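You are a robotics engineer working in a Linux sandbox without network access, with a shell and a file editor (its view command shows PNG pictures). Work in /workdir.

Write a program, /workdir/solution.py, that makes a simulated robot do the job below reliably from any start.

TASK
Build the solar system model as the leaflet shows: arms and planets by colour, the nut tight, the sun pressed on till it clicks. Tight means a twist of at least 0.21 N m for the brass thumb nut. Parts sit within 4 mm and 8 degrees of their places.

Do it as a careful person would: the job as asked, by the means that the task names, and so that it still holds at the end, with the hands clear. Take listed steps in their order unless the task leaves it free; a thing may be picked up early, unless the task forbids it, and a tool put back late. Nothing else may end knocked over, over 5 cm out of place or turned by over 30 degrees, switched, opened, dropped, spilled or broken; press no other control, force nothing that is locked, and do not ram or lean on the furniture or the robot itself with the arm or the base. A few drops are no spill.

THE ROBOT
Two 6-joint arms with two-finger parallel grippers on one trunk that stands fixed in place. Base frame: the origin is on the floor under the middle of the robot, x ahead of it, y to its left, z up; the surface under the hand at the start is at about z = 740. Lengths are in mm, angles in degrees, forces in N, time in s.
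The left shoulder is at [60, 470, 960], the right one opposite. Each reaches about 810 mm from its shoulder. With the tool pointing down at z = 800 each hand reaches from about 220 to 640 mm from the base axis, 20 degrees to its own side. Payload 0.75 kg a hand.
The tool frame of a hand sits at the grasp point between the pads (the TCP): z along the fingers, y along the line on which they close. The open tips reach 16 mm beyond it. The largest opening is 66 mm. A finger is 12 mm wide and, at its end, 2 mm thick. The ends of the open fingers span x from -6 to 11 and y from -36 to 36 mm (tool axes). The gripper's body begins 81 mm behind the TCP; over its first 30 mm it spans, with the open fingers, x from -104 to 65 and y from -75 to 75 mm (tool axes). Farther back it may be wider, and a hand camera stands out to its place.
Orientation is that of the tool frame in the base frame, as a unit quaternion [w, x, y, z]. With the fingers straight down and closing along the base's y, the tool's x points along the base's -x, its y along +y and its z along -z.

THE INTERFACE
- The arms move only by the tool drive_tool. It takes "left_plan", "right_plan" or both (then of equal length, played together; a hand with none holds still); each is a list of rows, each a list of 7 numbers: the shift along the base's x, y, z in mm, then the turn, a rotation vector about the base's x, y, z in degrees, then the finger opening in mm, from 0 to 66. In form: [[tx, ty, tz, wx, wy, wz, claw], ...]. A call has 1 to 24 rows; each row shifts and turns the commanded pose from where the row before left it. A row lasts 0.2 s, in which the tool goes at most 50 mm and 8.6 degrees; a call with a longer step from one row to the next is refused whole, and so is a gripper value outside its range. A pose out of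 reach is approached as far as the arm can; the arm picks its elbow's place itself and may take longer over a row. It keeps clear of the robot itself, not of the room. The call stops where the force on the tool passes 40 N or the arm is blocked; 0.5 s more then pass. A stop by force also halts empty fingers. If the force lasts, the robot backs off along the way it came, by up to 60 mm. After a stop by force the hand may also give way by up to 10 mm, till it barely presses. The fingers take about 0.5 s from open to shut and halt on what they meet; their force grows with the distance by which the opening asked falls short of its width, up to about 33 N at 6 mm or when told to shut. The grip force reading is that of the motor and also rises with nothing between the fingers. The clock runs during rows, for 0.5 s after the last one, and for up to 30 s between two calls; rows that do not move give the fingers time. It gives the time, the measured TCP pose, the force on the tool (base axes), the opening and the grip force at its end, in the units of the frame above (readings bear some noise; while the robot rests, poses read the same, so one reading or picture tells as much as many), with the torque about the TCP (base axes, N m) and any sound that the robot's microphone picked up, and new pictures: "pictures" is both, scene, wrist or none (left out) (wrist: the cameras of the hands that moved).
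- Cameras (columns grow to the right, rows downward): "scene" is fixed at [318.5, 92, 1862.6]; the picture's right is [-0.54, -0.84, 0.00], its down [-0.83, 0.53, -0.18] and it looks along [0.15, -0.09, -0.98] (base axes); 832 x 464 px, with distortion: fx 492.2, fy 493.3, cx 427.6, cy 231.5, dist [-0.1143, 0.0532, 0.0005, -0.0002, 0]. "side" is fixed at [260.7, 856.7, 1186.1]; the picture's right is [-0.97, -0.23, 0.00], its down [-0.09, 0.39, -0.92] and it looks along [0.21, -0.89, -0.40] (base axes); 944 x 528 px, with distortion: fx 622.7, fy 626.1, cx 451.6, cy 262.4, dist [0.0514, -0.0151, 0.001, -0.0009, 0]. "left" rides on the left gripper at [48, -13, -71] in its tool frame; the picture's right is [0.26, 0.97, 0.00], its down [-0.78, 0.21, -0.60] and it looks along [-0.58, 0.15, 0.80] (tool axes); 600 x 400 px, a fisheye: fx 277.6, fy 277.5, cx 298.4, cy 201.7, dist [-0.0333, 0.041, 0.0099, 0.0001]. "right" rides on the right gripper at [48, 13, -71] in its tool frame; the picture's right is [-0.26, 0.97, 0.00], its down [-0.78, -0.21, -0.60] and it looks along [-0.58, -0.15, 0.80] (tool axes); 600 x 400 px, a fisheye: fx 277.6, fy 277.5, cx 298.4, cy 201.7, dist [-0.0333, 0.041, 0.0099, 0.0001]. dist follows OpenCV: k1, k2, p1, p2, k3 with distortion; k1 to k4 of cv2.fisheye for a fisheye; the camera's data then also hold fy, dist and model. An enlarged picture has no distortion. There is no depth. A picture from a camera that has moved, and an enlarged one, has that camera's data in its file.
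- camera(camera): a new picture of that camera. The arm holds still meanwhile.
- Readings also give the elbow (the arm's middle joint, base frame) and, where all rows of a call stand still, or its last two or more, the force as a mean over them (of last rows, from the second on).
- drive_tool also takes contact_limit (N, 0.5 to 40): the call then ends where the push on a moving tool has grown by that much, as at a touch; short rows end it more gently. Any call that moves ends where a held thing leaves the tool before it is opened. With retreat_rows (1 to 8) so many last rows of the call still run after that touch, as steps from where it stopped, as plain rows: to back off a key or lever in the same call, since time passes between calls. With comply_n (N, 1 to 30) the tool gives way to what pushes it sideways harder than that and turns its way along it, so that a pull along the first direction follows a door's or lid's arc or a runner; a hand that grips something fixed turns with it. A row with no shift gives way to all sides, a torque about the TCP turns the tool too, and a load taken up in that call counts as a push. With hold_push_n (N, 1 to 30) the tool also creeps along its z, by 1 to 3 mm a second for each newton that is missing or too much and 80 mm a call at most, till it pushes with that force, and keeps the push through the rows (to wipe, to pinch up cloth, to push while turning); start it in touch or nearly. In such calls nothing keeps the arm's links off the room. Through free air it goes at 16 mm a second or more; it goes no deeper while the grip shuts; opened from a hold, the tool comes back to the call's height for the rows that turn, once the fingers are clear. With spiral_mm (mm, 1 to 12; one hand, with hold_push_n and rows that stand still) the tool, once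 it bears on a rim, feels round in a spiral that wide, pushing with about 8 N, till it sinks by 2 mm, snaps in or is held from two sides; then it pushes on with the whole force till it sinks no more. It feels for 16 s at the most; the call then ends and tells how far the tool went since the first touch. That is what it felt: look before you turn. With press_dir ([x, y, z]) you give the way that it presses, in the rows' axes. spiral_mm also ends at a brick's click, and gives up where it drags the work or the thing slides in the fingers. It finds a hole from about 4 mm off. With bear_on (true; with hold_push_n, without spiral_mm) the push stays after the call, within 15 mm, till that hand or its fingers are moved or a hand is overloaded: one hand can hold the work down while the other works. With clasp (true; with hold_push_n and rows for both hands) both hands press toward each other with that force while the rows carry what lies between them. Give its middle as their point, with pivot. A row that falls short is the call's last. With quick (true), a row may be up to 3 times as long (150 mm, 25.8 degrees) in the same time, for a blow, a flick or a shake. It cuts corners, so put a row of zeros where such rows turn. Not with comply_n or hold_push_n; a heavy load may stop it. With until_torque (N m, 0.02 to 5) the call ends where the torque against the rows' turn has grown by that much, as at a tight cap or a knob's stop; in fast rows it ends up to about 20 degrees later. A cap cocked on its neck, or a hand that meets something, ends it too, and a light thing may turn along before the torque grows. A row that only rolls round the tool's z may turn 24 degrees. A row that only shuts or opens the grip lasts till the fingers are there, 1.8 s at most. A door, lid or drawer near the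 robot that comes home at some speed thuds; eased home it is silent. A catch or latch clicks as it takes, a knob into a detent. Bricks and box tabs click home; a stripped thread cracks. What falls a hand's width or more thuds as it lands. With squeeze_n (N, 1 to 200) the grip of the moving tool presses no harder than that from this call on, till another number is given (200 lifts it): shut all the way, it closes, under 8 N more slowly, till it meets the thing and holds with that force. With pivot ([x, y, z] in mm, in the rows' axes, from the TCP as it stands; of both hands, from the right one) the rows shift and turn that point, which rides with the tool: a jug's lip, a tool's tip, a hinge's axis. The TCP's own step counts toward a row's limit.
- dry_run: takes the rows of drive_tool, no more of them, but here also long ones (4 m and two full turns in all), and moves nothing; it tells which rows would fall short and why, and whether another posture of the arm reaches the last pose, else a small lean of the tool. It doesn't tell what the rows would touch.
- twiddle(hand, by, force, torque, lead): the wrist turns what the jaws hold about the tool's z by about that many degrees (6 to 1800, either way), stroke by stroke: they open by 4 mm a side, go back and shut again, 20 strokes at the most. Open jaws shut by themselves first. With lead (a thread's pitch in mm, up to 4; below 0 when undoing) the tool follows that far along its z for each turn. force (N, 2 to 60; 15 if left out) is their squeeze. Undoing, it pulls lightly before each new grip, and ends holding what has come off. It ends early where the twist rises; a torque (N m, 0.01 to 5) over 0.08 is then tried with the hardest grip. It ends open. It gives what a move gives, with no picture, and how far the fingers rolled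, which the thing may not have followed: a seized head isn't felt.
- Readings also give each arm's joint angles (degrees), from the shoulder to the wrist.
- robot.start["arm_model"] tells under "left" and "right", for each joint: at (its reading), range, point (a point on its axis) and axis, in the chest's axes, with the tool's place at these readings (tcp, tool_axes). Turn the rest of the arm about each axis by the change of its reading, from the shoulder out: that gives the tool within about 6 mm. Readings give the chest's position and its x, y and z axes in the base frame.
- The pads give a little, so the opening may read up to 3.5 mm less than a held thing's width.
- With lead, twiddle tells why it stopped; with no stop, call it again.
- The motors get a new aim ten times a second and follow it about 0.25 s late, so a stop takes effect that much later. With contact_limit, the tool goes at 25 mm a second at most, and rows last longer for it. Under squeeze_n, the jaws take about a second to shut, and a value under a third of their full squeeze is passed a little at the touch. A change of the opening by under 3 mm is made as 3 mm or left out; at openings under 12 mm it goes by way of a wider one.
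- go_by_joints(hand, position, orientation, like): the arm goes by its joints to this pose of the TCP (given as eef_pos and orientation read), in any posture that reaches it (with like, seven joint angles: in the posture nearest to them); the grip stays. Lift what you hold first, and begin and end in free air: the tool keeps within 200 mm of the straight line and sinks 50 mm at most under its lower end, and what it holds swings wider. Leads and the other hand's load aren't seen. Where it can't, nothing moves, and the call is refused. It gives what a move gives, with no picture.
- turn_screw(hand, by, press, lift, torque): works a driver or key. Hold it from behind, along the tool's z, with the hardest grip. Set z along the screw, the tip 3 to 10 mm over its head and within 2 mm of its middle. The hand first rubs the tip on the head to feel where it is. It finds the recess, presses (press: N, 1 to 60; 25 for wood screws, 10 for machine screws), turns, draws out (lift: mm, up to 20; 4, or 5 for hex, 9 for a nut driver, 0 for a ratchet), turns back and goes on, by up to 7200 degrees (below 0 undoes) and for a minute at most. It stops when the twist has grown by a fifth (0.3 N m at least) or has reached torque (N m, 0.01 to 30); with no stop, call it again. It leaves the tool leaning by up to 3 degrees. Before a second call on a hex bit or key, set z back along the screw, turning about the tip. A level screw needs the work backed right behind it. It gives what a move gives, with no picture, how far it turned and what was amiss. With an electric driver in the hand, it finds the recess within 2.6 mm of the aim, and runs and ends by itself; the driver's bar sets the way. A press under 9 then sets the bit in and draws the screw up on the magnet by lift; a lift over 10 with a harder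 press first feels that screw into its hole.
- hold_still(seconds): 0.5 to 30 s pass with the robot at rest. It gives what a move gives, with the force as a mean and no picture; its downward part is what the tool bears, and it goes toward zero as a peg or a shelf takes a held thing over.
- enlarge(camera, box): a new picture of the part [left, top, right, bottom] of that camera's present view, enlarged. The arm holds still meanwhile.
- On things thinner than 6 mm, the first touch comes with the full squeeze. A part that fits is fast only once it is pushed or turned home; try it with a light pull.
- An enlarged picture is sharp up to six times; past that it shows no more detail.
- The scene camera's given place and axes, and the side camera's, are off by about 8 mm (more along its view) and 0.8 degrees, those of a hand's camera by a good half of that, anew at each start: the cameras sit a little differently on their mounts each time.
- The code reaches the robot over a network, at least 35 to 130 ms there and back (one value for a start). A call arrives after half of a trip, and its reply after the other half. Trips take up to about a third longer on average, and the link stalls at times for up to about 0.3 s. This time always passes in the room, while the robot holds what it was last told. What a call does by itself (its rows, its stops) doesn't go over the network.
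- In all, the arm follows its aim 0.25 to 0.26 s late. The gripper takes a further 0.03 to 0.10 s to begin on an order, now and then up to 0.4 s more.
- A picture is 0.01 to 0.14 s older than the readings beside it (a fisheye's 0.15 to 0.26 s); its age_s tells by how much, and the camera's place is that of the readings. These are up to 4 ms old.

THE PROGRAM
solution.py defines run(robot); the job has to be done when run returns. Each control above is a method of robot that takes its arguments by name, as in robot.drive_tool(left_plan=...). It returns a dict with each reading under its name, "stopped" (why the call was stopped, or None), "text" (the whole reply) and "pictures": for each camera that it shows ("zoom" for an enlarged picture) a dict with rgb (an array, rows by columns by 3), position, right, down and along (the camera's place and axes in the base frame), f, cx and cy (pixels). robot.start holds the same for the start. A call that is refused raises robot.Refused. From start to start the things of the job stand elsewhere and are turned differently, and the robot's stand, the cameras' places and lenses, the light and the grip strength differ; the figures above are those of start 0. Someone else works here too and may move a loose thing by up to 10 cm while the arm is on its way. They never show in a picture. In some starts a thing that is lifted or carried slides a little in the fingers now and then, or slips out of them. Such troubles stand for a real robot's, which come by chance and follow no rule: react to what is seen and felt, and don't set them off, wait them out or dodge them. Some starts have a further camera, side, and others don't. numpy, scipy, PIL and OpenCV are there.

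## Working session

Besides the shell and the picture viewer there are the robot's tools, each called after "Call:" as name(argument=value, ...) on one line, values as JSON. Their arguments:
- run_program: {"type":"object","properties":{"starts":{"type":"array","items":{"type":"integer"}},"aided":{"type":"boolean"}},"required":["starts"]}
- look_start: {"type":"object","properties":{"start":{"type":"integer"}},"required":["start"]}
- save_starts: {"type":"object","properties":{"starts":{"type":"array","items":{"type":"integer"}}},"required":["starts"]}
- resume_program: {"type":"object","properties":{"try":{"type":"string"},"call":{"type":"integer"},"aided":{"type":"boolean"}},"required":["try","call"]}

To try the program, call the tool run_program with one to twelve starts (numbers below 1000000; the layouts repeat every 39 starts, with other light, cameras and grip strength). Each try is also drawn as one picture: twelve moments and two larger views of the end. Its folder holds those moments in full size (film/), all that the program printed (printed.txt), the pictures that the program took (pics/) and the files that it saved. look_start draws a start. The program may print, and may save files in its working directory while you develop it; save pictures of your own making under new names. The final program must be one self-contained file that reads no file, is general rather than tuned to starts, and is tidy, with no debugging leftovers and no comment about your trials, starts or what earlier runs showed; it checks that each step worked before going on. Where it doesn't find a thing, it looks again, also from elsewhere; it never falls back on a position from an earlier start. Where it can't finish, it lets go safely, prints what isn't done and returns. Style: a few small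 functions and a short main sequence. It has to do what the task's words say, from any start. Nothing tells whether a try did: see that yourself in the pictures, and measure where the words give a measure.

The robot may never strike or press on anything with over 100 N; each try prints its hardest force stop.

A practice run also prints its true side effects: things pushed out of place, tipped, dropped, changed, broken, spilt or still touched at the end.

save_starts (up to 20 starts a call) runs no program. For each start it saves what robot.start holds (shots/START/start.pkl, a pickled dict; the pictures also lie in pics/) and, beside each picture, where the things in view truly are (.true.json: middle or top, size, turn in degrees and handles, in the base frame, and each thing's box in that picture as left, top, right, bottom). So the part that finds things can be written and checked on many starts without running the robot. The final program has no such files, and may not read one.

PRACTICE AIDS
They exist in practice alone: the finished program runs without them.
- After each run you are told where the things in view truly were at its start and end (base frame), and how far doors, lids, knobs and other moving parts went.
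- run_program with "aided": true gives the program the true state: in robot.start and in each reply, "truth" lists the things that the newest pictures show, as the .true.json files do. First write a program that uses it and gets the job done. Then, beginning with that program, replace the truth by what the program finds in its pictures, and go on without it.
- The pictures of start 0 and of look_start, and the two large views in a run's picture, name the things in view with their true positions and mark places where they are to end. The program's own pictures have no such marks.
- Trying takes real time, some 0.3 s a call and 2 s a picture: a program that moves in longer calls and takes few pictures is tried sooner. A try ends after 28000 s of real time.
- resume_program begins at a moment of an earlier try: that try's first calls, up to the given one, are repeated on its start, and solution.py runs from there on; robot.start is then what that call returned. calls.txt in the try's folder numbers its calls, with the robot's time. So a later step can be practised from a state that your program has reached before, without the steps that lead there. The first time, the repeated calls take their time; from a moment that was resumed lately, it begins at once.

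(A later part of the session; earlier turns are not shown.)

```bash
cd /workdir && cat src/i_look.py
```

```text
# ---------------------------------------------------------------- looking
def table_edge(view):
    """How far ahead the table begins: where the picture changes most from the floor's colour to a brighter one."""
    x, y = np.meshgrid(np.arange(170., 400), np.arange(-450., 450, 15))
    pixels = view.pixels(np.stack([x, y, 0 * x + TABLE], -1))
    blue = np.log(sample(view.rgb, pixels)[..., 2] + 6)
    rise = (blue[:, 8:] - blue[:, :-8]) * BELIEF[PAINT['floor'], view.cell(pixels[:, :-8])] * view.inside(pixels[:, 8:])
    return x[0, 4:-4][rise.mean(0).argmax()]


def patches(mask):
    """The outlines of the large patches of a mask, the largest last."""
    outlines = sorted(cv2.findContours(mask.view(np.uint8), cv2.RETR_EXTERNAL, cv2.CHAIN_APPROX_SIMPLE)[0], key=cv2.contourArea)
    return [line for line in outlines[:-1] if cv2.contourArea(line) > 150] + outlines[-1:]


def map_table(bench, view):
    """Notes roughly where the two boards lie, and how far each place of the table is from them and from its rim."""
    places = np.stack(np.meshgrid(bench.edge + np.arange(-5., 440, 10), np.arange(-750., 750, 10), [TABLE]), -1)[:, :, 0]
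    pixels = view.pixels(places)
    table, wood = (BELIEF[PAINT[paint], view.cell(pixels)] * view.inside(pixels) for paint in ('table', 'wood'))
    free = np.zeros(table.shape, np.uint8)
    cv2.fillConvexPoly(free, cv2.convexHull(np.vstack(patches(table > .5))), 1)
    for patch in patches(wood > np.maximum(table, .5)):
        cv2.fillConvexPoly(free, cv2.convexHull(patch), 0)
        middle, _, yaw = cv2.minAreaRect(places[patch[:, 0, 1], patch[:, 0, 0], :2].astype(np.float32))
        bench.boards[int(middle[1] < 0)].put(pose([*middle, TABLE], rot(((yaw + 45) % 90 - 45) * Z)))
    free[:, [0, -1]] = free[[0, -1]] = 0
    bench.space = places.reshape(-1, 3), 10 * cv2.distanceTransform(free, cv2.DIST_L2, 5).ravel() - 5


def overview(bench):
    """Parks both hands and joins enlarged views from above into one sharp picture of the table, at a pixel to the mm."""
    for hand in bench.hands:
        park(hand)
    whole = View(bench.call('camera', camera='scene')['pictures']['scene'])
    bench.edge, eye = table_edge(whole), whole.T[:3, 3]
    y, x = np.meshgrid(np.arange(640., -640, -1), bench.edge + np.arange(470., -40, -1))
    points = np.stack([x, y, 0 * x + TABLE], -1)
    rgb, tiles = np.zeros(points.shape, np.float32), np.clip(whole.pixels(points) // (whole.size / 3), 0, 2) @ [1, 3]
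    for tile in np.unique(tiles):
        frame = np.clip((np.array([[-.03], [1.03]]) + [tile % 3, tile // 3]) * whole.size / 3, 0, whole.size - 1).astype(int)
        zoom = bench.call('enlarge', camera='scene', box=frame.ravel().tolist())['pictures']['zoom']
        rgb[tiles == tile] = sample(zoom['rgb'], View(zoom).pixels(points[tiles == tile]))
    view = View(dict(rgb=rgb, position=eye, along=-Z, right=-Y, f=eye[2] - TABLE, cx=y[0, 0] - eye[1], cy=x[0, 0] - eye[0]))
    keep(view)
    return [view]


def sweep(bench):
    """Wide views of all the table with the hands' cameras."""
    views = []
    for y, x in ((400, 110), (400, 300), (130, 300), (130, 110), (-130, 110), (-130, 300), (-400, 300), (-400, 110)):
        place = np.array([bench.edge + x, y, TABLE])
        hand, points = bench.free_hand(place), place + 120 * np.array([X, Y, -X, -Y])
        travel(hand, vantage(hand, points, hand.other.solids(), lambda sights, q: (angle(sights, -Z) / 30) ** 2, (280, 400)), rest=3)
        views.append(hand.picture(place, 190))
    return views


def pick_out(bench, parts, views):
    """Notes where each of the parts shows best in views of the table; a place counts for less
    where another part accounts for what is seen, or where a closer look has failed before."""
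    def worth(view, part, match):
        eye, points = view.T[:3, 3], at(match.T, part.core)
        covered = np.mean(cast(bench.solids(), eye, unit(points - eye))[0] >= 0)
        return match.score * (1 - .8 * covered) * .3 ** sum(norm(miss - at(match.T, part.middle)) < 25 for miss in part.misses)

    model, found = [s for part in bench.model() for s in placed(part.solids, part.T)], []
    for part in parts:
        part.put(None)
        found += [(view, part, match) for view in views for match in find([view], part, bench.on_table, model, 4)]
    while found:
        view, part, match = max(found, key=lambda sighting: worth(*sighting))
        note('picked out', part.name, worth(view, part, match), match.score, at(match.T, part.middle), int(angle(match.T[:3, 2], Z)))
        part.put(match.T)
        found = [sighting for sighting in found if sighting[1] is not part]


def upright(T):
    return pose([*T[:2, 3], TABLE], rot(bearing(T[:3, 0]) * Z))


def find_base(view, base, fitted=()):
    """The base's pose from one view of all of it, and the share of its outline that is seen; fitted are the solids on it."""
    navy = np.argwhere(BELIEF[PAINT['navy']][view.cells[::3, ::3]] > .5)[:, ::-1] * 3
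    places = view.on_level(navy, TABLE + 18)
    if len(places) < 50:
        return None, 0.
    middles = RANDOM.choice(places, 1500) + 62 * unit(RANDOM.normal(size=(1500, 3)) * [1, 1, 0])
    middle = middles[(np.abs(cdist(middles, RANDOM.choice(places, 1500)) - 63) < 16).sum(1).argmax()]
    guesses = upright(pose(middle)) @ base.spins
    T = fit([view], base.solids[:2], guesses[0], spread([8, 8, .1], .1), (), reaches([view], guesses[0], 10))[0]
    guesses = upright(T) @ base.spins
    T = guesses[glance([view], base, guesses).argmax()]
    T, _, share, _ = fit([view], base.solids, T, spread([3, 3, .1], [.1, .1, 4]), placed(fitted, T), reaches([view], T, 4))
    return upright(T), share


def sight_base(view, base, reach):
    """The base's pose as a view shows it, its covariance and the share of its outline seen."""
    return fit([view], base.solids, slide(view, base.solids, base.T, (), reach)[0], spread(10, 4), (), (14, 10, 7, 4, 3))[:3]


def base_from_above(bench):
    """Notes the base's pose as the overview shows it, and returns the overview."""
    views = overview(bench)
    T, share = find_base(views[0], bench.base, bench.fitted())
    note('base from above', share, None if T is None else (T[:3, 3], bearing(T[:3, 0])))
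    if share < .3:
        raise Trouble('the base is not to be seen from above')
    bench.base.put(T)
    return views


def calibrate(hand):
    """Looks at the base in many postures, and finds the arm's flaws from where it shows."""
    base, hand.sightings, failures = hand.bench.base, [], 0
    hand.set_flaws(np.zeros(42))
    while len(hand.sightings) < 12:
        known = np.array([sighting[0].joints for sighting in hand.sightings] or [hand.joints() + 90])
        rough = len(hand.sightings) < 2

        def wish(sights, q):
            return 2 * (angle(sights, -Z) > 58) - cdist(q * [4, 3, 2, 1, 1, .6], known * [4, 3, 2, 1, 1, .6]).min(1) / 25

        travel(hand, vantage(hand, at(base.T, base.core), [], wish, (190, 380), 90 if rough else 45), rest=3)
        view = hand.picture(at(base.T, 30 * Z), 135 if rough else 100)
        T, covariance, share = sight_base(view, base, 60 if rough else 20)
        note('calibrate', hand.name, share, gap_between(base.T, T))
        failures = 0 if share > .37 else failures + 1
        if failures == 3:
            raise Trouble(f'the {hand.name} camera does not make out the base')
        if not failures:
            hand.cast = view.cast
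            hand.sightings.append((view, inv(view.T) @ T, base.T, np.linalg.inv(np.linalg.cholesky(covariance + spread(.2, .08)))))
            hand.find_flaws()
    hand.sightings = []


def sameness(sights, points, views):
    """The cost of lines of sight to the points that are like those of earlier views."""
    return sum(2.5 * np.exp(-(angle(sights, points.mean(0) - view.T[:3, 3]) / 40) ** 2) for view in views)


def look(hand, part, earlier=(), span=(170, 280)):
    """A view of a part from a side that differs from those of the earlier views."""
    bench, T, hand.opening = hand.bench, part.T, OPEN
    points = at(T, part.core)

    def wish(sights, q):
        along = np.abs(sights @ T[:3, 0]) if part.kind == 'arm' else 0
        return ((angle(sights, -Z) - 42) / 22) ** 2 + along + sameness(sights, points, earlier)

    travel(hand, vantage(hand, points, bench.solids(part) + hand.other.solids(), wish, span), rest=3)
    return hand.picture(at(T, part.middle), part.size + 22)


def locate_base(bench):
    """Makes out the base's pose afresh with a free hand's camera; if need be it is first looked for from above."""
    base, views = bench.base, []
    for count in range(6):
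        if count == 3:
            base_from_above(bench)
        views.append(look(bench.free_hand(base.centre), base, views, (220, 330)))
        T, share = find_base(views[-1], base, bench.fitted())
        note('locate base', share, None if T is None else gap_between(base.T, T))
        if share > .47 - .03 * count:
            return base.put(T)
    raise Trouble('the base is not to be seen')


def locate_board(bench, board):
    """Makes out a board's pose with a hand's camera."""
    hand, views = bench.free_hand(board.centre), []
    for _ in range(3):
        views.append(look(hand, board, views, (330, 430)))
    T = fit(views, board.solids[:1], board.T, spread([8, 8, 2], [.3, .3, 3]), bench.solids(), reaches(views, board.T, 12))[0]
    note('board', gap_between(board.T, T))
    board.put(upright(T))


def look_closely(bench, part):
    """Notes a loose part's pose as close views show it, and returns these; none if it is not where it is thought to be."""
    hand, hiders, centre, views = bench.free_hand(part.centre), bench.solids(part), part.centre, []
    for count in range(1, 5):
        views = views[-2:] + [look(hand, part, views)]
        if count > 1:
            found = find(views, part, lambda places: np.linalg.norm(places - centre, axis=1) < part.size + 60, hiders)
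            found.append(track(views, part, part.T, about_middle(part, part.T, 3, 5), hiders))
            T, score, plain = aim_stem(views, part, max(found, key=lambda match: match.score), hiders)
            note('locate', part.name, count, score, at(T, part.middle), int(angle(T[:3, 2], Z)), norm(at(T, part.middle) - part.centre))
            if score > .15:
                part.put(T)
            if score > .5 - .08 * count and (plain or count == 4):
                return views
            if score < .04 * count - .03:
                break
    part.misses.append(centre)


def locate(bench, part):
    """Finds a loose part, where it was or else anywhere on the table. Returns close views that show it."""
    for search in (None, overview, overview, sweep, overview, sweep):
        if search:
            pick_out(bench, [part], search(bench))
        if part.local is not None and (views := look_closely(bench, part)):
            part.misses = []
            return views
    raise Hopeless(f'the {part.name} is nowhere to be seen')


def sight_arm(views, parts, prior, hiders):
    """The pose of an arm with the parts on it, the share of their outline seen, and the views shifted to agree on it.
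    An arm may swivel in its socket; by how much it has is noted."""
    arm, found = parts[0], []
    tops = [s for part in parts[1:] for s in placed(part.solids, inv(arm.T) @ part.T)]
    swivels = np.degrees(np.arange(-20, 21, 5) / arm.tip[0])
    for guess in [arm.T, *(arm.goal @ turn(swivel * Z) for swivel in swivels[np.abs(swivels) < 8])]:
        T, _, share, shifted = fit(views, arm.solids + tops, guess, prior, hiders, reaches(views, guess @ pose(arm.tip), 4))
        found.append((share * overlap(shifted, arm, T, placed(tops, T) + hiders), T, share, shifted))
        if found[0][0] > .4:
            break
    note('  arm', arm.name, [(round(f[0], 2), round(f[2], 2), round(at(inv(arm.goal) @ f[1], arm.tip)[1], 1)) for f in found])
    _, T, share, shifted = max(found, key=lambda sighting: sighting[0])
    if share > .25:
        arm.put(arm.goal @ turn(bearing(at(inv(arm.goal) @ T, arm.tip)) * Z), arm.on)
    return T, share, shifted


def look_over(bench, parts):
    """Looks at the model from above. It notes how the arms have swivelled; parts that do not show in their places count as loose again."""
    view, base = overview(bench)[0], bench.base
    view.slack = 4
    T, _, _, views = fit([view], base.solids, base.T, spread(.1, [.1, .1, 1]), placed(bench.fitted(), base.T))
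    views[0].slack = .3
    base.put(upright(T))
    for arm in bench.arms():
        sight_arm(views, bench.load(arm), spread([1, 1, .3], [.1, .1, 2]), bench.solids(*bench.load(arm)))
    note('look over', {part.name: round(overlap(views, part, part.T, bench.solids(part)), 2) for part in parts})
    for part in [part for part in parts if overlap(views, part, part.T, bench.solids(part)) < .3]:
        part.put(part.T)
```

```bash
cd /workdir && cat src/k_site.py src/m_main.py
```

```text
# ---------------------------------------------------------------- making room for the model
PIN_RADII = np.array([SOCKET_RING + length - 12 for _, _, length, _ in PLANETS.values()])
SWEEP = np.maximum(PIN_RADII + [radius for *_, radius in PLANETS.values()], 95)


def gap_to_site(points, base, middles):
    """For each middle that the base may be slid to, how far points lie outside the finished model there and outside the base's way."""
    offsets, ways = points[:, :2] - middles[:, None, :2], (base[:3, 3] - middles)[:, None, :2]
    turns = np.degrees(np.arctan2(offsets[..., 1], offsets[..., 0])) - bearing(base[:3, 0])
    along = np.clip((offsets * ways).sum(-1) / ((ways ** 2).sum(-1) + 1), 0, 1)
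    beside = np.linalg.norm(offsets - along[..., None] * ways, axis=-1) - 75
    return np.minimum(np.linalg.norm(offsets, axis=-1) - np.interp(turns, np.arange(0, 360, 45), SWEEP, period=360), beside)


def gaps_of_parts(bench, middles):
    return {part: gap_to_site(at(part.T, part.skin[:40]), bench.base.T, middles).min(1) for part in bench.loose()}


def choose_site(bench):
    """The place on bare table for the base's middle at which the hands reach all its seats and few parts are in the way."""
    (places, space), start = bench.space, bench.base.T
    middles = np.vstack([start[:3, 3], places[space > 92]])
    pins = middles[:, None] + [radius * heading(bearing(start[:3, 0]) + 45 * i) for i, radius in enumerate(PIN_RADII)]

    def beyond(hand, points, reach):
        return np.maximum(np.linalg.norm(points[..., :2] - shoulder(hand)[:2], axis=-1) - reach, 0)

    costs = (beyond('right', middles, 550) / 18) ** 2 + (beyond('left', middles, 570) / 50) ** 2
    costs += ((beyond('right', pins, 600) / 70) ** 2 + np.maximum(bench.edge + 20 - pins[..., 0], 0) / 90).sum(1)
    costs += np.linalg.norm(middles - start[:3, 3], axis=1) / 200
    costs += sum((2 if part.kind == 'arm' else 1.2) * np.clip((40 - gap) / 20, 0, 1) for part, gap in gaps_of_parts(bench, middles).items())
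    note('site', start[:3, 3], bearing(start[:3, 0]), costs[0], middles[costs.argmin()], costs.min())
    return middles[costs.argmin()]


def in_the_way(bench):
    return [part for part, gap in gaps_of_parts(bench, bench.site[None]).items() if gap[0] < 20]


def spare_holds(hand, part, choices):
    """The holds by which a hand can lay a part on bare table, away from the other parts and from the model's site."""
    bench, (places, space) = hand.bench, hand.bench.space
    others = np.vstack([at(other.T, other.skin[:40]) for other in bench.loose() + bench.model() if other is not part])
    gaps = gap_to_site(places, bench.base.T, bench.site[None])[0]
    gaps = np.min([space + 15, gaps - 15, cdist(places[:, :2], others[:, :2]).min(1) - 10], 0) - part.size
    reach = np.linalg.norm(places - shoulder(hand.name), axis=1)
    costs = np.exp((35 - gaps) / 15) + np.exp((reach - 650) / 40) + np.exp((bench.edge + 90 - places[:, 0]) / 30) + (places[:, 1] / 600) ** 4
    spots = RANDOM.choice(np.argsort(costs)[:12], 150)
    R = Rotation.from_rotvec(RANDOM.uniform(0, 2 * np.pi, (150, 1)) * Z).as_matrix() @ RANDOM.choice([*part.rests, part.T[:3, :3]], 150)
    lowest = (R @ part.skin.T)[:, 2].min(1)
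    lying = poses(places[spots] - R @ part.middle * [1, 1, 0] - lowest[:, None] * Z, R)
    return holds(hand, choices, lying, costs[spots], Room(bench.solids(part) + bench.walls()), (7,), lambda grasp: TABLE - 4)


def set_down(hand):
    """Lays the held part on a spare place of the table."""
    part = hand.held
    hold = spare_holds(hand, part, [present_hold(hand).grasp])[0]
    if hold.T is None:
        raise Trouble(f'there is no place to lay the {part.name} down')
    tool = hold.T @ hold.grasp.G
    park(hand.other)
    travel(hand, above_clutter(hand, tool, Z))
    hand.line_to(pose(12 * Z) @ tool, within=4, tries=2, mm=25)
    hand.line_to(pose(-2 * Z) @ tool, tries=1, mm=4)
    let_go(hand, 7)
    withdraw(hand)


def clear_away(bench, part):
    """Moves a loose part out of the model's way."""
    if not part.carrier:
        views, choices = locate(bench, part), grasps(bench.hands[0], part, more=True)
        ways = [(a.cost + b.cost, a) for hand in bench.hands
                for a, b in zip(pick_holds(hand, part, choices), spare_holds(hand, part, choices))]
        cost, hold = min(ways, key=lambda way: way[0])
        if cost == np.inf:
            raise Trouble(f'no hand can take the {part.name} out of the way')
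        pick(part, hold, views)
    set_down(part.carrier)
    locate(bench, part)


def drag_plan(bench):
    """The hand, the grasp at the post and the tool poses by which to slide the base to its site."""
    start, choices, ways = bench.base.T, grasps(bench.hands[0], bench.base), []
    stations = poses(np.linspace(start[:3, 3], bench.site, 12), [start[:3, :3]] * 12)
    tools = stations[None] @ np.array([grasp.G for grasp in choices])[:, None]
    for hand in bench.hands:
        q = hand.solve(np.concatenate([pose(70 * Z) @ tools[:, :1], tools], 1))
        costs = strain(q).max(1) + (angle(tools[:, 0, :3, 2], -Z) / 25) ** 2 - 2 * np.abs(tools[:, 0, :3, 1] @ unit(bench.site - start[:3, 3]))
        costs[np.abs(np.diff(q, axis=1)).max((1, 2)) > 45] = np.inf
        ways.append((costs.min(), hand, choices[costs.argmin()], tools[costs.argmin()]))
    cost, *way = min(ways, key=lambda way: way[0])
    if cost == np.inf:
        raise Trouble('no hand reaches the base')
    return way


def drag_base(bench):
    """Slides the base to its site by its post, with some of its weight taken off the table."""
    base, (hand, grasp, tools) = bench.base, drag_plan(bench)
    hand.opening = 30
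    park(hand.other)
    travel(hand, pose(70 * Z) @ tools[0])
    hand.line_to(pose(60 * Z) @ tools[0])
    hand.line_to(tools[0], mm=15)
    take(hand, base, grasp)
    hand.lean(5 * Z)
    shift = pose(hand.T[:3, 3] - tools[0][:3, 3])
    hand.along([shift @ tool for tool in tools[1:]], mm=15)
    hand.push(2, 1)
    let_go(hand, 11)
    base.put(upright(base.T))
    hand.line_to(pose(75 * Z) @ hand.T, within=8, tries=2, mm=15)
    locate_base(bench)
    note('dragged', base.T[:3, 3] - bench.site, bearing(base.T[:3, 0]))


# ---------------------------------------------------------------- the job
ORDER = ['mars', 'earth', 'venus', 'mercury', 'neptune', 'uranus', 'saturn', 'jupiter']  # as in the leaflet


def back_off(hand):
    """Gets a hand up and out of whatever it was doing."""
    if hand.held is hand.bench.base:
        let_go(hand, 11)
    if hand.held:
        hand.line_to(above_clutter(hand, hand.T, Z), within=8, tries=2, mm=12)
    elif hand.T[2, 3] < CLUTTER + 100 or hand.other.held:
        hand.set_opening(max(hand.opening, hand.reads('finger_gap') + 14 * (hand.opening == 0)))
        withdraw(hand)


def recover(bench, afresh):
    """Gets the hands clear and makes out where the base is; to begin afresh, a held part is laid down."""
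    for hand in sorted(bench.hands, key=lambda hand: bool(hand.held)):
        back_off(hand)
    if bench.site is not None:
        locate_base(bench)
    for hand in bench.hands:
        if hand.held and afresh:
            set_down(hand)


def persist(step, bench, *arguments):
    """Does a step, and after any trouble recovers and tries it again."""
    bench.snags = []
    for attempt in range(10):
        try:
            if attempt:
                recover(bench, attempt % 3 == 0)
            return step(bench, *arguments)
        except (Trouble, ValueError, IndexError) as trouble:
            note('TROUBLE', trouble)
            reason = trouble
    raise Hopeless(reason)


def survey(bench):
    """Calibrates both hands on the base, which must not move meanwhile, and picks out all parts from above."""
    base_from_above(bench)
    before = bench.base.T
    for hand in bench.hands:
        calibrate(hand)
        park(hand)
    views = base_from_above(bench)
    if norm(gap_between(before, bench.base.T)) > 3:
        raise Trouble('the base was moved during the calibration')
    map_table(bench, views[0])
    pick_out(bench, [part for part in bench.parts.values() if part.on], views)
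    save(bench, 'survey')


def take_stock(bench):
    """Looks closely at the boards and at all parts, and chooses where to build the model."""
    for board in bench.boards:
        persist(locate_board, bench, board)
    for part in sorted(bench.loose(), key=lambda part: part.centre[1]):
        persist(locate, bench, part)
    save(bench, 'located')
    bench.site = choose_site(bench)


def make_room(bench):
    """Moves the loose parts out of the model's way, and the base to its site if it is not there."""
    for attempt in range(4):
        for part in in_the_way(bench):
            persist(clear_away, bench, part)
        if norm(bench.base.T[:3, 3] - bench.site) < 32 or attempt == 3:
            break
        persist(drag_base, bench)


def put_on(bench, names):
    """Puts these parts on the model in their order, and again any that is then not seen in its place."""
    parts = [bench.parts[name] for name in names]
    for _ in range(3):
        missing = [part for part in parts if not part.seated]
        for part in missing:
            if part.kind == 'arm':
                make_room(bench)
            persist(install, bench, part)
            save(bench, part.name)
        if missing and len(parts) > 2:
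            persist(look_over, bench, parts)
    for part in parts:
        if not part.seated:
            persist(install, bench, part)


def line_up(bench):
    """Straightens the arms that have been pushed askew, and sees that all is still in its place."""
    names = ORDER + ['ring']
    for _ in range(4):
        crooked = [arm for arm in bench.arms() if norm(askew(arm)) > 2.5]
        for arm in crooked:
            persist(straighten, bench, arm)
        if crooked:
            persist(look_over, bench, [bench.parts[name] for name in names])
            put_on(bench, names)
    for arm in [arm for arm in bench.arms() if norm(askew(arm)) > 4]:
        raise Hopeless(f'the {arm.name} stays askew')


def clear_hands(bench):
    """Lays down whatever the hands still hold, and takes them away."""
    for step in (back_off, set_down, set_down, park):
        for hand in bench.hands:
            if hand.held or step is not set_down:
                with contextlib.suppress(Trouble):
                    step(hand)


def build(bench):
    persist(survey, bench)
    take_stock(bench)
    put_on(bench, [name + ' arm' for name in ORDER])
    put_on(bench, ['clamp disc', 'nut'])
    persist(tighten, bench)
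    put_on(bench, ['sun'])
    persist(click_sun, bench)
    put_on(bench, ORDER + ['ring'])
    line_up(bench)


def run(robot):
    bench = Bench(robot)
    try:
        build(bench)
        print('The model is built.')
    except Hopeless as reason:
        print(f'The model is not finished, because {reason}.')
        print('Not fitted:', ', '.join(part.name for part in bench.parts.values() if part.on and not part.seated) or 'nothing')
        print('Not made fast:', ', '.join(part.name for part in bench.parts.values() if not part.fast) or 'nothing')
    clear_hands(bench)
```

```bash
cd /workdir && cat src/l_nut.py src/e_parts.py
```

```text
# ---------------------------------------------------------------- the nut and the sun
TIGHT = .26  # N m at the wrist: the twist asked for, and a margin for the friction of the joint and the noise of its reading
STROKES = [(first, length) for length in (275, 190, 110) for first in range(-145, 140 - length, 42)]  # the wrist's rolls, in degrees


def steadying_hold(hand, avoid):
    """The hold at an arm of the model, as far out as can be, by which a hand keeps the base from turning."""
    bench, found = hand.bench, []
    turns = [rot(lean * Y) @ facing(yaw) for lean in range(-24, 80, 6) for yaw in (0, 180)]
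    for arm in bench.arms():
        points = [arm.tip - [back, 0, BAR / 2] for back in (1, 12, 35) if arm.tip[0] - back > 28]
        choices = [Grasp(pose(point - R @ [2, 0, 11], R), point, 12, 300 / (SOCKET_RING + point[0])) for point in points for R in turns]
        found += holds(hand, choices, arm.T[None], 0., Room(bench.solids(arm) + bench.walls() + avoid), (8, 5), lambda grasp: TABLE + 15)
    return cheapest(found)


def swept(hand, T, first, length):
    """Solids that cover a hand at the nut while its wrist rolls through a stroke."""
    rolls = np.arange(first - 10, first + length + 25, 25) - hand.side * hand.solve(T)[5]
    bracket = box([-119, -38, -153], [-42, 38, -81], 'black')
    body = [rod(95, -225, -60, 'black'), rod(65, -60, 16, 'black'), *(bracket.moved(turn(roll * Z)) for roll in rolls)]
    return hand.solids(T, OPEN)[-2:] + placed(body, T)


def nut_holds(bench):
    """One hand's hold round the nut, the other hand's hold that steadies the base, and the stroke that the two leave free."""
    nut, best, least = bench.parts['nut'], None, np.inf
    for hand in bench.hands:
        hold = hold_from_above(hand, nut, (9 + nut.offset(nut.goal)[2]) * Z, 3 * Z, 46, 0)
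        for first, length in STROKES:
            if hold.cost + 700 / length + 4 < least:
                steady = steadying_hold(hand.other, swept(hand, hold.T @ hold.grasp.G, first, length))
                cost = hold.cost + 700 / length + min(steady.cost, 30)
                best, least = ((hold, steady, (first, length)), cost) if cost < least else (best, least)
    if best is None:
        raise Trouble('no hand gets at the nut')
    note('nut holds', least, brief(best[0]), brief(best[1]), best[2])
    return best


def wind_back(hand, nut, first):
    """Opens the fingers round the nut and rolls them back to where a stroke begins."""
    middle = at(nut.goal, 18.5 * Z)
    hand.set_opening(52)
    hand.line_to(pose(middle, hand.T[:3, :3]), within=5, tries=2, point=0 * Z, mm=8)
    hand.roll(first - hand.side * hand.joints()[5], 23)
    hand.line_to(pose(middle, axes(-Z, hand.T[:3, 0])), within=1.5, tries=4, point=0 * Z, mm=8)


def grip(hand, least, most, what):
    """Shuts the fingers on something whose width lies between two values."""
    hand.set_opening(0)
    note('grip', what, hand.T[:3, 3] - hand.bench.parts['nut'].goal[:3, 3], angle(hand.T[:3, 2], -Z), hand.reads('finger_gap'))
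    if not least < hand.reads('finger_gap') < most:
        raise Trouble(f'the {hand.name} hand missed the {what}')


def pull_tight(hand):
    """Turns the nut by small steps until the pads slip on it, which shows as the hand wandering off. Returns the greatest twist."""
    start, twists = hand.T[:2, 3], [0.]
    while len(twists) < 10 and norm(hand.T[:2, 3] - start) < 3:
        hand.roll(2, 1.5, rest=2)
        twists.append(hand.twist())
        note('twist', hand.twist(), hand.joints()[5], hand.reads('finger_gap'), hand.T[:2, 3] - start)
    hand.roll(-2, 1.5)
    return max(twists)


def screw_down(hand, nut, first, length):
    """Runs the nut down its thread, stroke by stroke, and pulls it as tight as the grip allows."""
    twists = []
    for _ in range(12 + 4500 // length):
        wind_back(hand, nut, first)
        grip(hand, 25, 32, 'nut')
        if twists and twists[-1] > TIGHT / 2:
            twists.append(pull_tight(hand))
        else:
            twists = [TIGHT] * bool(hand.roll(length, 6, until_torque=.12)['stopped'])
        note('stroke', hand.joints()[5], hand.twist(), hand.T[:3, 3] - nut.goal[:3, 3], angle(hand.T[:3, 2], -Z), hand.reads('finger_gap'))
        if len(twists) > 3 and max(twists[1:]) > TIGHT:
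            return
    raise Trouble('the nut does not get tight')


def tighten(bench):
    """Tightens the nut, with the other hand holding the base if it can, and sees that the nut is down on the disc."""
    nut = bench.parts['nut']
    hold, steady, (first, length) = nut_holds(bench)
    park(steady.hand)
    approach(hold)
    wind_back(hold.hand, nut, first)
    helpers = [steady] * (steady.T is not None)
    for each in helpers:
        approach(each)
        grip(each.hand, 8, 15, 'arm')
    screw_down(hold.hand, nut, first, length)
    for each in [hold] + helpers:
        each.hand.set_opening(each.opening)
    for each in helpers + [hold]:
        withdraw(each.hand)
    park(steady.hand)
    if seen_rise(bench, nut) > 2:
        raise Trouble('the nut has stuck above the disc')
    nut.fast = True


def seen_rise(bench, part):
    """How high over its seat a part that is on the post is seen to stand."""
    locate_base(bench)
    hand, views = bench.free_hand(part.centre), []
    for _ in range(2):
        views.append(look(hand, part, views))
    on, views = sight_support(bench, part, views)
    T, score, _ = sight_seated(views, part, on)
    note('seen rise', part.name, score, gap_between(on @ part.seat, T))
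    if score < .2:
        raise Trouble(f'the {part.name} is not to be seen on the post')
    part.put(part.on.T @ inv(on) @ T, part.on)
    return part.rise(part.goal)


def click_sun(bench):
    """Presses the sun until it clicks, or is seen to be down all the way."""
    sun = bench.parts['sun']
    clicked = press(bench, sun, (8, 14, 20, 26, 30))
    if seen_rise(bench, sun) > 2 + 2 * clicked:
        raise Trouble('the sun does not click home')
    sun.fast = True


# ---------------------------------------------------------------- the parts
TABLE, BOARD = 740., 8.
HUB_TOP, POST_TOP, SOCKET_RING, BAR, PEG, PIN, BOSS, NUT = 40., 108., 31., 10., 15., 14., 22., 14.
PROUD = {'nut': 7.5, 'sun': 1.}  # how far over their seats these parts stay until they are screwed or pressed down
PLANETS = {  # colour of the arm and of the ball, length of the arm, radius of the ball; in their order round the base
    'mercury': ('grey', 'stone', 53, 9), 'venus': ('white', 'white', 66, 12), 'earth': ('blue', 'blue', 79, 12.5),
    'mars': ('red', 'rust', 92, 10.5), 'jupiter': ('orange', 'amber', 107, 23), 'saturn': ('yellow', 'gold', 123, 19),
    'uranus': ('teal', 'teal', 139, 16), 'neptune': ('purple', 'purple', 155, 15.5)}

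# Where a part can be gripped: between two of its points, so wide, closing along the axes marked, with the fingers leaning
# so freely from its upright, and with that point so far along the fingers (from the deepest hold to the slightest).
Handle = namedtuple('Handle', 'start end width closing lean depths cost')


class Part:
    """A part's shape, the ways in which it may rest and be gripped, its seat in the model and where it is now.
    It goes down on to its seat by its stroke. Its crown is the level and the gap at which fingertips can press on it."""

    def __init__(self, name, kind, solids, handles=(), rests=((0, 0, 0),), on=None, seat=np.eye(4), stroke=0., crown=None):
        self.name, self.kind, self.solids, self.colour = name, kind, solids, solids[0].colour
        self.handles, self.rests, self.on, self.seat = handles, np.array([rot(r) for r in rests]), on, seat
        self.stroke, self.crown, self.proud, self.stemmed = stroke, crown, PROUD.get(kind, 0.), kind in ('ball', 'sun')
        self.carrier, self.local, self.grasp, self.grasps, self.misses, self.fast = None, None, None, [], [], not self.proud
        self.foot = min(s.T[2, 3] - s.half[2] for s in solids) * Z
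        painted = [s for s in solids if s.colour != 'unknown']
        cores = [cloud([s], -2.5, -min(.8, s.half[2] / 2), 50 if s is solids[0] else 12) for s in painted]
        for hole in solids[-1:] * (kind in ('ring', 'nut')):
            cores[0] = cores[0][np.hypot(*cores[0][:, :2].T) > hole.half[0] + 1]
        self.core = np.vstack(cores)
        self.core_paints = np.repeat([PAINT[s.colour] for s in painted], [len(c) for c in cores])
        self.halo, self.skin = cloud(solids, 3, 6, 60), cloud(solids, -.5, 0, 240)
        self.middle, half = solids[0].T[:3, 3], solids[0].half
        self.size = np.linalg.norm(self.skin - self.middle, axis=1).max()
        self.area = 3.5 * half[0] * half[1]
        self.marks = self.middle + np.diag([half[0] * (kind in ('arm', 'base')), 0, 30])
        self.spins = spins(kind)
        self.wobble = np.minimum(250 / np.array([max(half[1:]), max(half[::2]), max(half[:2])]), 15)

    @property
    def T(self):
        return self.carrier.T @ self.local if self.carrier else self.local

    @property
    def centre(self):
        return at(self.T, self.middle)

    @property
    def goal(self):
        return self.on.T @ self.seat

    @property
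    def seated(self):
        return self.carrier is self.on

    @property
    def tip(self):
        """The foot of an arm's pin, in its own frame."""
        return self.solids[2].T[:3, 3] * [1, 1, 0] + BAR * Z

    def turned(self, A, B):
        """By how many degrees two poses of the part differ, in the ways that show."""
        return norm(rotvec(inv(A) @ B)) if self.kind == 'arm' else angle(A[:3, 2], B[:3, 2])

    def offset(self, goal):
        """How far the part's foot is from where it is at the goal."""
        return at(self.T, self.foot) - at(goal, self.foot)

    def rise(self, goal):
        """How high the part stands over its goal; infinitely high if it is not in line with it."""
        offset = self.offset(goal)
        return offset[2] if norm(offset[:2]) < 5.5 and offset[2] > -5 and self.turned(self.T, goal) < 20 else np.inf

    def put(self, T, carrier=None):
        """Notes the part's pose, and the hand or the part that it moves with."""
        self.carrier, self.local = carrier, inv(carrier.T) @ T if carrier else T


def spins(kind):
    """Turns about a part's middle that leave its main solid as it is."""
    if kind == 'arm':
        return np.array([turn(flip * Z) @ turn(roll * X) for flip in (0, 180) for roll in range(0, 360, 15)])
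    if kind in ('ball', 'sun'):
        return np.array([turn(tilt * heading(way)) for tilt in range(0, 180, 12)
                         for way in np.arange(0, 360, 12 / np.sin(np.radians(tilt + .1)))])
    return np.array([turn(way * Z) for way in (range(0, 360, 5) if kind == 'base' else [0])])


def make_base():
    solids = [rod(79.2, 0, 18, 'navy'), rod(46, 18, HUB_TOP, 'wood'), rod(3.8, HUB_TOP, POST_TOP - 1.5, 'unknown')]
    for i, (colour, *_) in enumerate(PLANETS.values()):
        solids += placed([box([-5.28, -5.28, HUB_TOP], [5.28, 5.28, HUB_TOP + .05], 'hole', pose(SOCKET_RING * X)),
                          rod(10.07, 18, 18.05, colour, 61.45)], turn(45 * i * Z))
    return Part('base', 'base', solids, [Handle(64 * Z, 72 * Z, 8, X + Y, .4, (6, 10), 0)])


def make_arm(name, colour, length, base, index):
    solids = [box([-5.8, -5.85, 0], [length - 6.2, 5.85, 9.8], colour), box([-5, -5, -15], [5, 5, 0], colour),
              rod(2.75, 9.8, 23.5, 'brass', length - 12)]
    near, far = np.array([2, 0, BAR / 2]), np.array([length - 14, 0, BAR / 2])
    handles = [Handle(near, near + 22 * X, 12, Y, .4, (10.5, 14), 0), Handle(near, far, 12, Y, .6, (10.5, 14), .2),
               Handle(near, far, BAR, Z, 1, (10.5, 14), .2), Handle(-9 * Z, -11 * Z, 10, X, 9, (10.5, 14), 1)]
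    return Part(name + ' arm', 'arm', solids, handles, [(0, 0, 0), (0, 5, 0), (90, 0, 0), (-90, 0, 0)],
                base, turn(45 * index * Z) @ pose([SOCKET_RING, 0, HUB_TOP]), PEG, (BAR, 2))


def make_ball(name, kind, colour, radius, stem, length, on, foot, stroke, more=()):
    reach = radius + length
    lying = np.degrees(np.arccos(radius / np.hypot(reach, stem)) + np.arctan2(stem, reach))
    solids = [ball(radius - .4, 0, colour), rod(stem, -reach, -.8 * radius, colour), *more]
    handles = [Handle(0 * Z, 0 * Z, 2 * radius, X + Y + (1 if more else .1) * Z, .6, (5, 9), 0)] * 3
    handles += [Handle((4 - reach) * Z, (8 - reach) * Z, 2 * stem, X + Y, 9, (9, 13), .5)]
    return Part(name, kind, solids, handles, [(0, 0, 0), (0, 0, 0), (lying, 0, 0), (lying, 0, 0), (115, 0, 0), (160, 0, 0)],
                on, pose(foot + reach * Z), stroke, (.9 * radius, .85 * radius))


def make_parts():
    base = make_base()
    parts = [base]
    for i, (name, (colour, paint, length, radius)) in enumerate(PLANETS.items()):
        arm = make_arm(name, colour, length, base, i)
        ledge = [rod(21.5, -5, -2, paint)] * (name == 'saturn')
        parts += [arm, make_ball(name, 'ball', paint, radius, 6.1, 15.4, arm, [length - 12, 0, BAR], PIN, ledge)]
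    clamp = HUB_TOP + BAR
    parts += [make_ball('sun', 'sun', 'sun', 28.4, 7.9, 11.9, base, (POST_TOP - 12) * Z, 13),
              Part('clamp disc', 'disc', [rod(39.5, 0, 3.5, 'navy'), rod(11, 3.5, BOSS, 'navy'), rod(4.3, BOSS, BOSS + .05, 'unknown')],
                   [Handle(13 * Z, 15 * Z, 22, X + Y, .3, (8, 11), 0)], on=base, seat=pose(clamp * Z), stroke=POST_TOP - clamp, crown=(3.5, 40)),
              Part('nut', 'nut', [rod(14.7, 4, NUT, 'brass'), rod(8.7, 0, 4, 'brass'), rod(4.1, NUT, NUT + .05, 'unknown')],
                   [Handle(9 * Z, 9 * Z, 29.4, X + Y, 0, (9, 10), 0)], on=base, seat=pose((clamp + BOSS) * Z), stroke=POST_TOP - clamp - BOSS),
              Part('ring', 'ring', [rod(29, 0, 4, 'brown'), rod(19.5, 4, 4.05, 'unknown')],
                   [Handle(2 * Z, 2 * Z, 58, X + Y, lean, (depth, 14), 0) for lean, depth in ((.1, 12), (.5, 9))], seat=pose(-2 * Z), stroke=16, crown=(4, 46))]
    parts = {part.name: part for part in parts}
    parts['ring'].on = parts['saturn']
    return parts


def make_boards():
    """The board on the left, with blocks for the arms, and the one on the right, with pegs for the planets."""
    rows, slab = (120, 40, -40, -120), box([-165, -130, 0], [165, 130, BOARD], 'wood')
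    blocks = [box([x - 12.5, y - 5, BOARD], [x + 12.5, y + 5, BOARD + 16], 'wood') for x, ys in zip(rows, (62, 21, 75, 5)) for y in (ys, -115)]
    pegs = [rod(4, BOARD, BOARD + 11, 'wood', x, y) for x, y in [(x, y) for x in rows for y in (85, 0)] + [(-40, -85)]]
    return [Part('board', 'board', [slab, *fittings]) for fittings in (blocks, pegs)]
```

```bash
cd /workdir && cat src/f_hand.py && ls runs | tail -20
```

```text
# ---------------------------------------------------------------- the hands
OPEN = 66.
STILL = np.zeros(6)
MOUNT = {hand: pose([48, 12.8 * s, -70.9], axes([-.58, -.155 * s, .8], [-.259 * s, .966, 0])) for hand, s in SIDE.items()}
FLAW_SPREAD = np.array([[20, 20, 3, .4, .4, 4], [1.5, 1.5, 1.5, .3, 3, .3], [1.5, 1.5, 1.5, .3, 3, .3], [1.5, 1.5, 1.5, .3, .3, 4],
                        [.7, .7, .7, .2, 4, .2], [.5, .5, .3, .2, .2, 4], [8, 8, 8, .6, .6, .6]]).ravel()
BAND = np.array([.23, .8, .36, .17, .38, .18])  # degrees by which friction lets each joint trail its aim
TREMOR = np.array([.05, .15, .2, .12, .22, .15])  # degrees by which each joint misses when it moves
STIFFNESS = np.array([43, 265, 227, 10.4, 37, 10.4])  # N m per radian
SUBSETS = np.array([[i >> j & 1 for j in range(6)] for i in range(1, 64)], bool)
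FINGER = np.array([(-73, -25, 19, 5, 28), (-48, -33, 27, 4, 28), (16, -2.5, 8, 0, 2)])  # z, x from and to, y from and to


def finger_points(levels, across):
    """Points round the outline of one shut finger at each level along it."""
    ends = [[np.interp(z, FINGER[:, 0], column) for column in FINGER.T] for z in levels]
    return np.array([(x, y, z) for z, x0, x1, y0, y1 in ends for x in np.linspace(x0, x1, across) for y in (y0, y1)])


def body_solids(side):
    """The gripper's rail, its housing, the camera, the bracket opposite and the wrist."""
    return [box([-22, -75, -98], [24, 75, -73], 'black'), box([-42, -22, -135], [30, 22, -87], 'black'),
            box([24, 13 * side - 11, -94], [63, 13 * side + 11, -72], 'black'), box([-104, -23, -138], [-42, 23, -96], 'black'),
            box([-40, -40, -225], [40, 40, -135], 'black')]


def lattice(solid):
    """Points about 14 mm apart on the faces of a box."""
    grid = np.stack(np.meshgrid(*[np.linspace(-1, 1, int(h / 7) + 2) for h in solid.half]), -1).reshape(-1, 3)
    return at(solid.T, grid[np.abs(grid).max(1) == 1] * solid.half)


class Trouble(Exception):
    """A step did not work as it should."""


class Hopeless(Exception):
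    """The job cannot be finished."""


class Hand:
    """One arm with its gripper and camera. Poses are true ones: the readings corrected by the flaws found in calibration."""

    def __init__(self, bench, name):
        self.bench, self.name, self.side = bench, name, SIDE[name]
        self.opening, self.held, self.cast, self.sightings = OPEN, None, np.zeros(2), []
        self.body, self.slack = body_solids(self.side), np.zeros(6)
        self.fingers = [Hull(finger_points(FINGER[:, 0], 2) * [1, s, 1], 'black') for s in (-1, 1)]
        finger, body = finger_points(24 - np.geomspace(8, 97, 14), 5), np.vstack([lattice(s) for s in self.body])
        self.points = np.vstack([finger, finger * [1, -1, 1], body])
        self.travel = np.repeat([.5 * Y, -.5 * Y, 0 * Y], [len(finger), len(finger), len(body)], 0)
        self.radii = np.r_[np.tile(.04 * (16 - finger[:, 2]), 2), np.full(len(body), 5.), np.full(12, 45.)]
        self.set_flaws(np.zeros(42))

    def set_flaws(self, flaws):
        self.flaws = flaws
        *self.joint_flaws, camera = (pose(f[:3], rot(f[3:])) for f in flaws.reshape(7, 6))
        self.mount = MOUNT[self.name] @ camera
        self.zeros = flaws[[5, 10, 16, 23, 28, 35]] * [self.side, 1, 1, self.side, 1, self.side]

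    @property
    def other(self):
        return next(hand for hand in self.bench.hands if hand is not self)

    def reads(self, what):
        return self.bench.readings[self.name + '_' + what]

    def joints(self):
        return np.delete(self.reads('joint angles'), 2)

    def told(self):
        return pose(self.reads('eef_pos'), Rotation.from_quat(np.roll(self.reads('orientation'), -1)).as_matrix())

    def true_at(self, q):
        return links(self.name, q, self.joint_flaws)[-1]

    def error_at(self, q):
        return self.true_at(q) @ inv(forward(self.name, q))

    @property
    def T(self):
        return self.error_at(self.joints()) @ self.told()

    def solve(self, T):
        """The joint readings at which the tool is at these poses."""
        return inverse(self.name, pose(-self.flaws[:3]) @ T) - self.zeros

    def bones(self, T, q):
        """The shoulder, the elbow and the wrist."""
        swing, lift = self.side * (q[0] + self.zeros[0]), np.radians(q[1] + self.zeros[1] + ELBOW_SET)
        top = shoulder(self.name) + self.flaws[:3]
        return top, top + UPPER * (np.sin(lift) * heading(swing) + np.cos(lift) * Z), at(T, -HAND * Z)

    def skin(self, T, q, opening):
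        """Points and radii of balls that cover the gripper and the arm."""
        top, elbow, wrist = self.bones(T, q)
        arm = [np.linspace(top, elbow, 7)[2:], np.linspace(elbow, wrist, 8)[1:]]
        return np.vstack([at(T, self.points + opening * self.travel), *arm]), self.radii

    def gripper(self, T, opening):
        fingers = [finger.moved(T @ pose(s * opening / 2 * Y)) for finger, s in zip(self.fingers, (-1, 1))]
        return fingers + placed(self.body, T)

    def solids(self, T=None, opening=None):
        """The gripper and the arm as solids, at a tool pose or where they are now."""
        T, opening = (self.T, self.reads('finger_gap')) if T is None else (T, opening)
        bones = self.bones(T, self.solve(T))
        return self.gripper(T, opening) + [box([-38, -38, -20], [38, 38, norm(b - a)], 'black', pose(a, axes(b - a, Z + .01 * X)))
                                           for a, b in zip(bones, bones[1:])]

    def drive(self, steps, **options):
        rows = [[*map(float, step), float(self.opening)] for step in steps]
        for i in range(0, len(rows), 24):
            reply = self.bench.call('drive_tool', **{self.name + '_plan': rows[i:i + 24]}, **options)
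            if reply['stopped']:
                self.slack = np.zeros(6)
                break
        self.check_grip()
        return reply

    def roll(self, degrees, rate, rest=0, **options):
        """Turns the tool about its own axis, clockwise as seen from the wrist, by so many degrees a row."""
        n = int(abs(degrees) / rate) + 1
        self.slack = np.zeros(6)
        return self.drive([np.r_[0, 0, 0, self.told()[:3, 2] * degrees / n]] * n + [STILL] * rest, **options)

    def twist(self):
        """The torque with which the tool turns clockwise."""
        return -self.told()[:3, 2] @ self.reads('ft_torque')

    def check_grip(self):
        part = self.held
        if part and self.reads('finger_gap') < part.grasp.width * .65 - 1.5:
            self.held = None
            part.put(pose((TABLE + 20 - part.centre[2]) * Z) @ part.T)
            raise Trouble(f'the {part.name} slipped out of the {self.name} hand')

    def set_opening(self, opening, **options):
        self.opening = float(np.clip(opening, 0, OPEN))
        self.drive([STILL] * 3, **options)

    def swing(self, stations, mm=40., rest=0, **options):
        """Moves the aim through these joint readings one after the other, by at most so many mm a row.
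        Each joint's friction band is taken up first, so that all joints set off together."""
        start = q = self.joints()
        way, slack = [q], self.slack
        for goal in stations:
            fine = [forward(self.name, x) for x in np.linspace(q, goal, 7)]
            moves = np.array([gap_between(a, b) for a, b in zip(fine, fine[1:])])
            n = int(6 * max(np.linalg.norm(moves[:, :3], axis=1).max() / mm, np.linalg.norm(moves[:, 3:], axis=1).max() / 7.3)) + 1
            way, q = way + list(np.linspace(q, goal, n + 1)[1:]), goal
        trails = BAND * np.sign(np.diff(way, axis=0).round(4))
        aims = [start, start + trails[0] - slack, *(way[1:] + trails - slack)]
        aims = aims[:2] + [x for a, b in zip(aims[1:], aims[2:]) for x in np.linspace(a, b, 2 + self.too_far(a, b))[1:]]
        tools = [forward(self.name, aim) for aim in aims]
        reply = self.drive([gap_between(a, b) for a, b in zip(tools, tools[1:])] + [STILL] * rest, **options)
        if not reply['stopped']:
            self.slack = np.clip(trails[-1] + (q - self.joints()) * (np.abs(q - start).max() < 6), -BAND, BAND)
        return reply

    def too_far(self, a, b):
        step = gap_between(forward(self.name, a), forward(self.name, b))
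        return norm(step[:3]) > 49 or norm(step[3:]) > 8.5

    def jacobian(self, point):
        """How a point that rides with the tool shifts, and how the tool turns, for a degree of each joint."""
        frames = np.array(links(self.name, self.joints(), self.joint_flaws)[:6])
        spins = np.einsum('nij,nj->ni', frames[:, :3, :3], [self.side * Z, Y, Y, self.side * Z, Y, self.side * Z])
        return np.vstack([np.radians(np.cross(spins, point - frames[:, :3, 3])).T, spins.T])

    def miss(self, T, point=12 * Z):
        """How far a point of the tool is from where it is with the tool at T, and how far the tool is turned from there."""
        return gap_between(self.T @ pose(point), T @ pose(point))

    def along(self, way, **options):
        """Moves the tool through true poses."""
        stations = self.solve(np.array([self.T, *way]))
        spare = np.minimum(stations - Q_LOW, Q_HIGH - stations)
        if (spare[-1] < np.minimum(spare[0], 0) - 3).any():
            raise Trouble(f'a place is out of the {self.name} hand\'s reach')
        return self.swing(stations[1:] - stations[0] + self.joints(), **options)

    def line_to(self, T, within=2., tries=3, point=12 * Z, weights=(1, 1, 1, .7, .7, .7), **options):
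        """Goes straight to T, then corrects what is left with those joints whose move gains more than their tremor loses.
        It gives up when something holds the hand back. Returns the weighted miss."""
        for _ in range(tries):
            miss = self.miss(T, point)
            if norm(miss * weights) < within:
                break
            if norm(miss[:3]) > 8 or norm(miss[3:]) > 4:
                step, n = gap_between(self.T, T), int(norm(miss) / 25) + 1
                reply = self.along([nudge(self.T, step * (i + 1) / n) for i in range(n)], **options)
            else:
                J = np.array(weights)[:, None] * self.jacobian(at(self.T, point))
                moves = [subset * np.linalg.lstsq(J * subset, miss * weights, rcond=None)[0] for subset in SUBSETS]
                best = min(moves, key=lambda move: norm(J @ move - miss * weights) ** 2 + norm(J * TREMOR * (move != 0)) ** 2)
                reply = self.swing([self.joints() + best], **options)
            if reply['stopped'] or 4 < .8 * norm(miss[:3]) < norm(self.miss(T, point)[:3]):
                break
        return norm(self.miss(T, point) * weights)

    def lean(self, force, point=12 * Z, **options):
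        """Adds to the aim what makes the soft joints press with this force at a point of the tool."""
        torques = np.degrees(self.jacobian(at(self.T, point))[:3]).T @ force / 1000
        return self.swing([self.joints() + np.degrees(torques / STIFFNESS)], **options)

    def push(self, force, seconds, **options):
        """Goes straight down until it presses with this force."""
        here, below = (forward(self.name, q)[:3, 3] for q in self.solve(np.array([self.T, pose(-15 * Z) @ self.T])))
        self.drive([STILL] * int(5 * seconds), hold_push_n=force, press_dir=unit(below - here).tolist(), **options)
        self.slack = np.zeros(6)

    def picture(self, target, radius):
        """An enlarged view of what lies within a radius of a point."""
        p = at(inv(self.T @ self.mount), target)
        middle = np.clip(np.array([298, 201]) + 277 * np.radians(angle(p, Z)) * unit(p[:2]), 0, [599, 399])
        half = max(277 * np.arctan(radius / norm(p)), 34)
        frame = np.clip([middle - half, middle + half], 0, [599, 399]).astype(int)
        view = View(self.bench.call('enlarge', camera=self.name, box=frame.ravel().tolist())['pictures']['zoom'], self.cast)
        view.joints = self.joints()
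        view.T, view.hiders = self.camera_at(view), self.solids()[:2] + self.other.solids()
        return view

    def camera_at(self, view):
        return self.error_at(view.joints) @ view.told @ inv(MOUNT[self.name]) @ self.mount

    def find_flaws(self):
        """Finds the flaws of the joints and of the camera's mount that explain all sightings of the base."""
        def misfit(flaws):
            self.set_flaws(flaws)
            return np.concatenate([weight @ gap_between(T, self.camera_at(view) @ seen)
                                   for view, seen, T, weight in self.sightings] + [flaws / FLAW_SPREAD])
        flaws = self.flaws
        for i in range(4):
            r = misfit(flaws)
            if i < 2:
                J = np.array([(misfit(flaws + d) - r) / .01 for d in .01 * np.eye(42)]).T
            w = 1 / (1 + (r / 3) ** 2 * (i > 0))
            flaws = flaws - np.linalg.solve((J.T * w) @ J, (J.T * w) @ r)
        self.set_flaws(flaws)


def facing(yaw, lean=0., way=0.):
    """Tool axes with the fingers down and the camera toward the bearing yaw; the hand leans toward the bearing way."""
    return rot(lean * heading(way + 90)) @ axes(-Z, heading(yaw))


def random_axes(n, lean):
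    """Random tool axes with the fingers within so many degrees of straight down."""
    tilts = Rotation.from_rotvec(lean * RANDOM.random((n, 1)) ** .6 * unit(RANDOM.normal(size=(n, 3)) * [1, 1, 0]), degrees=True)
    return tilts.as_matrix() @ axes(-Z, RANDOM.normal(size=(n, 3)))
040_start42
040_start46
040_start51
040_start55
040_start59
040_start9
041_start43
041_start44
041_start45
041_start47
041_start49
041_start50
041_start52
041_start75
041_start80
041_start81
041_start85
042_start50
043_start50
043_start51
```

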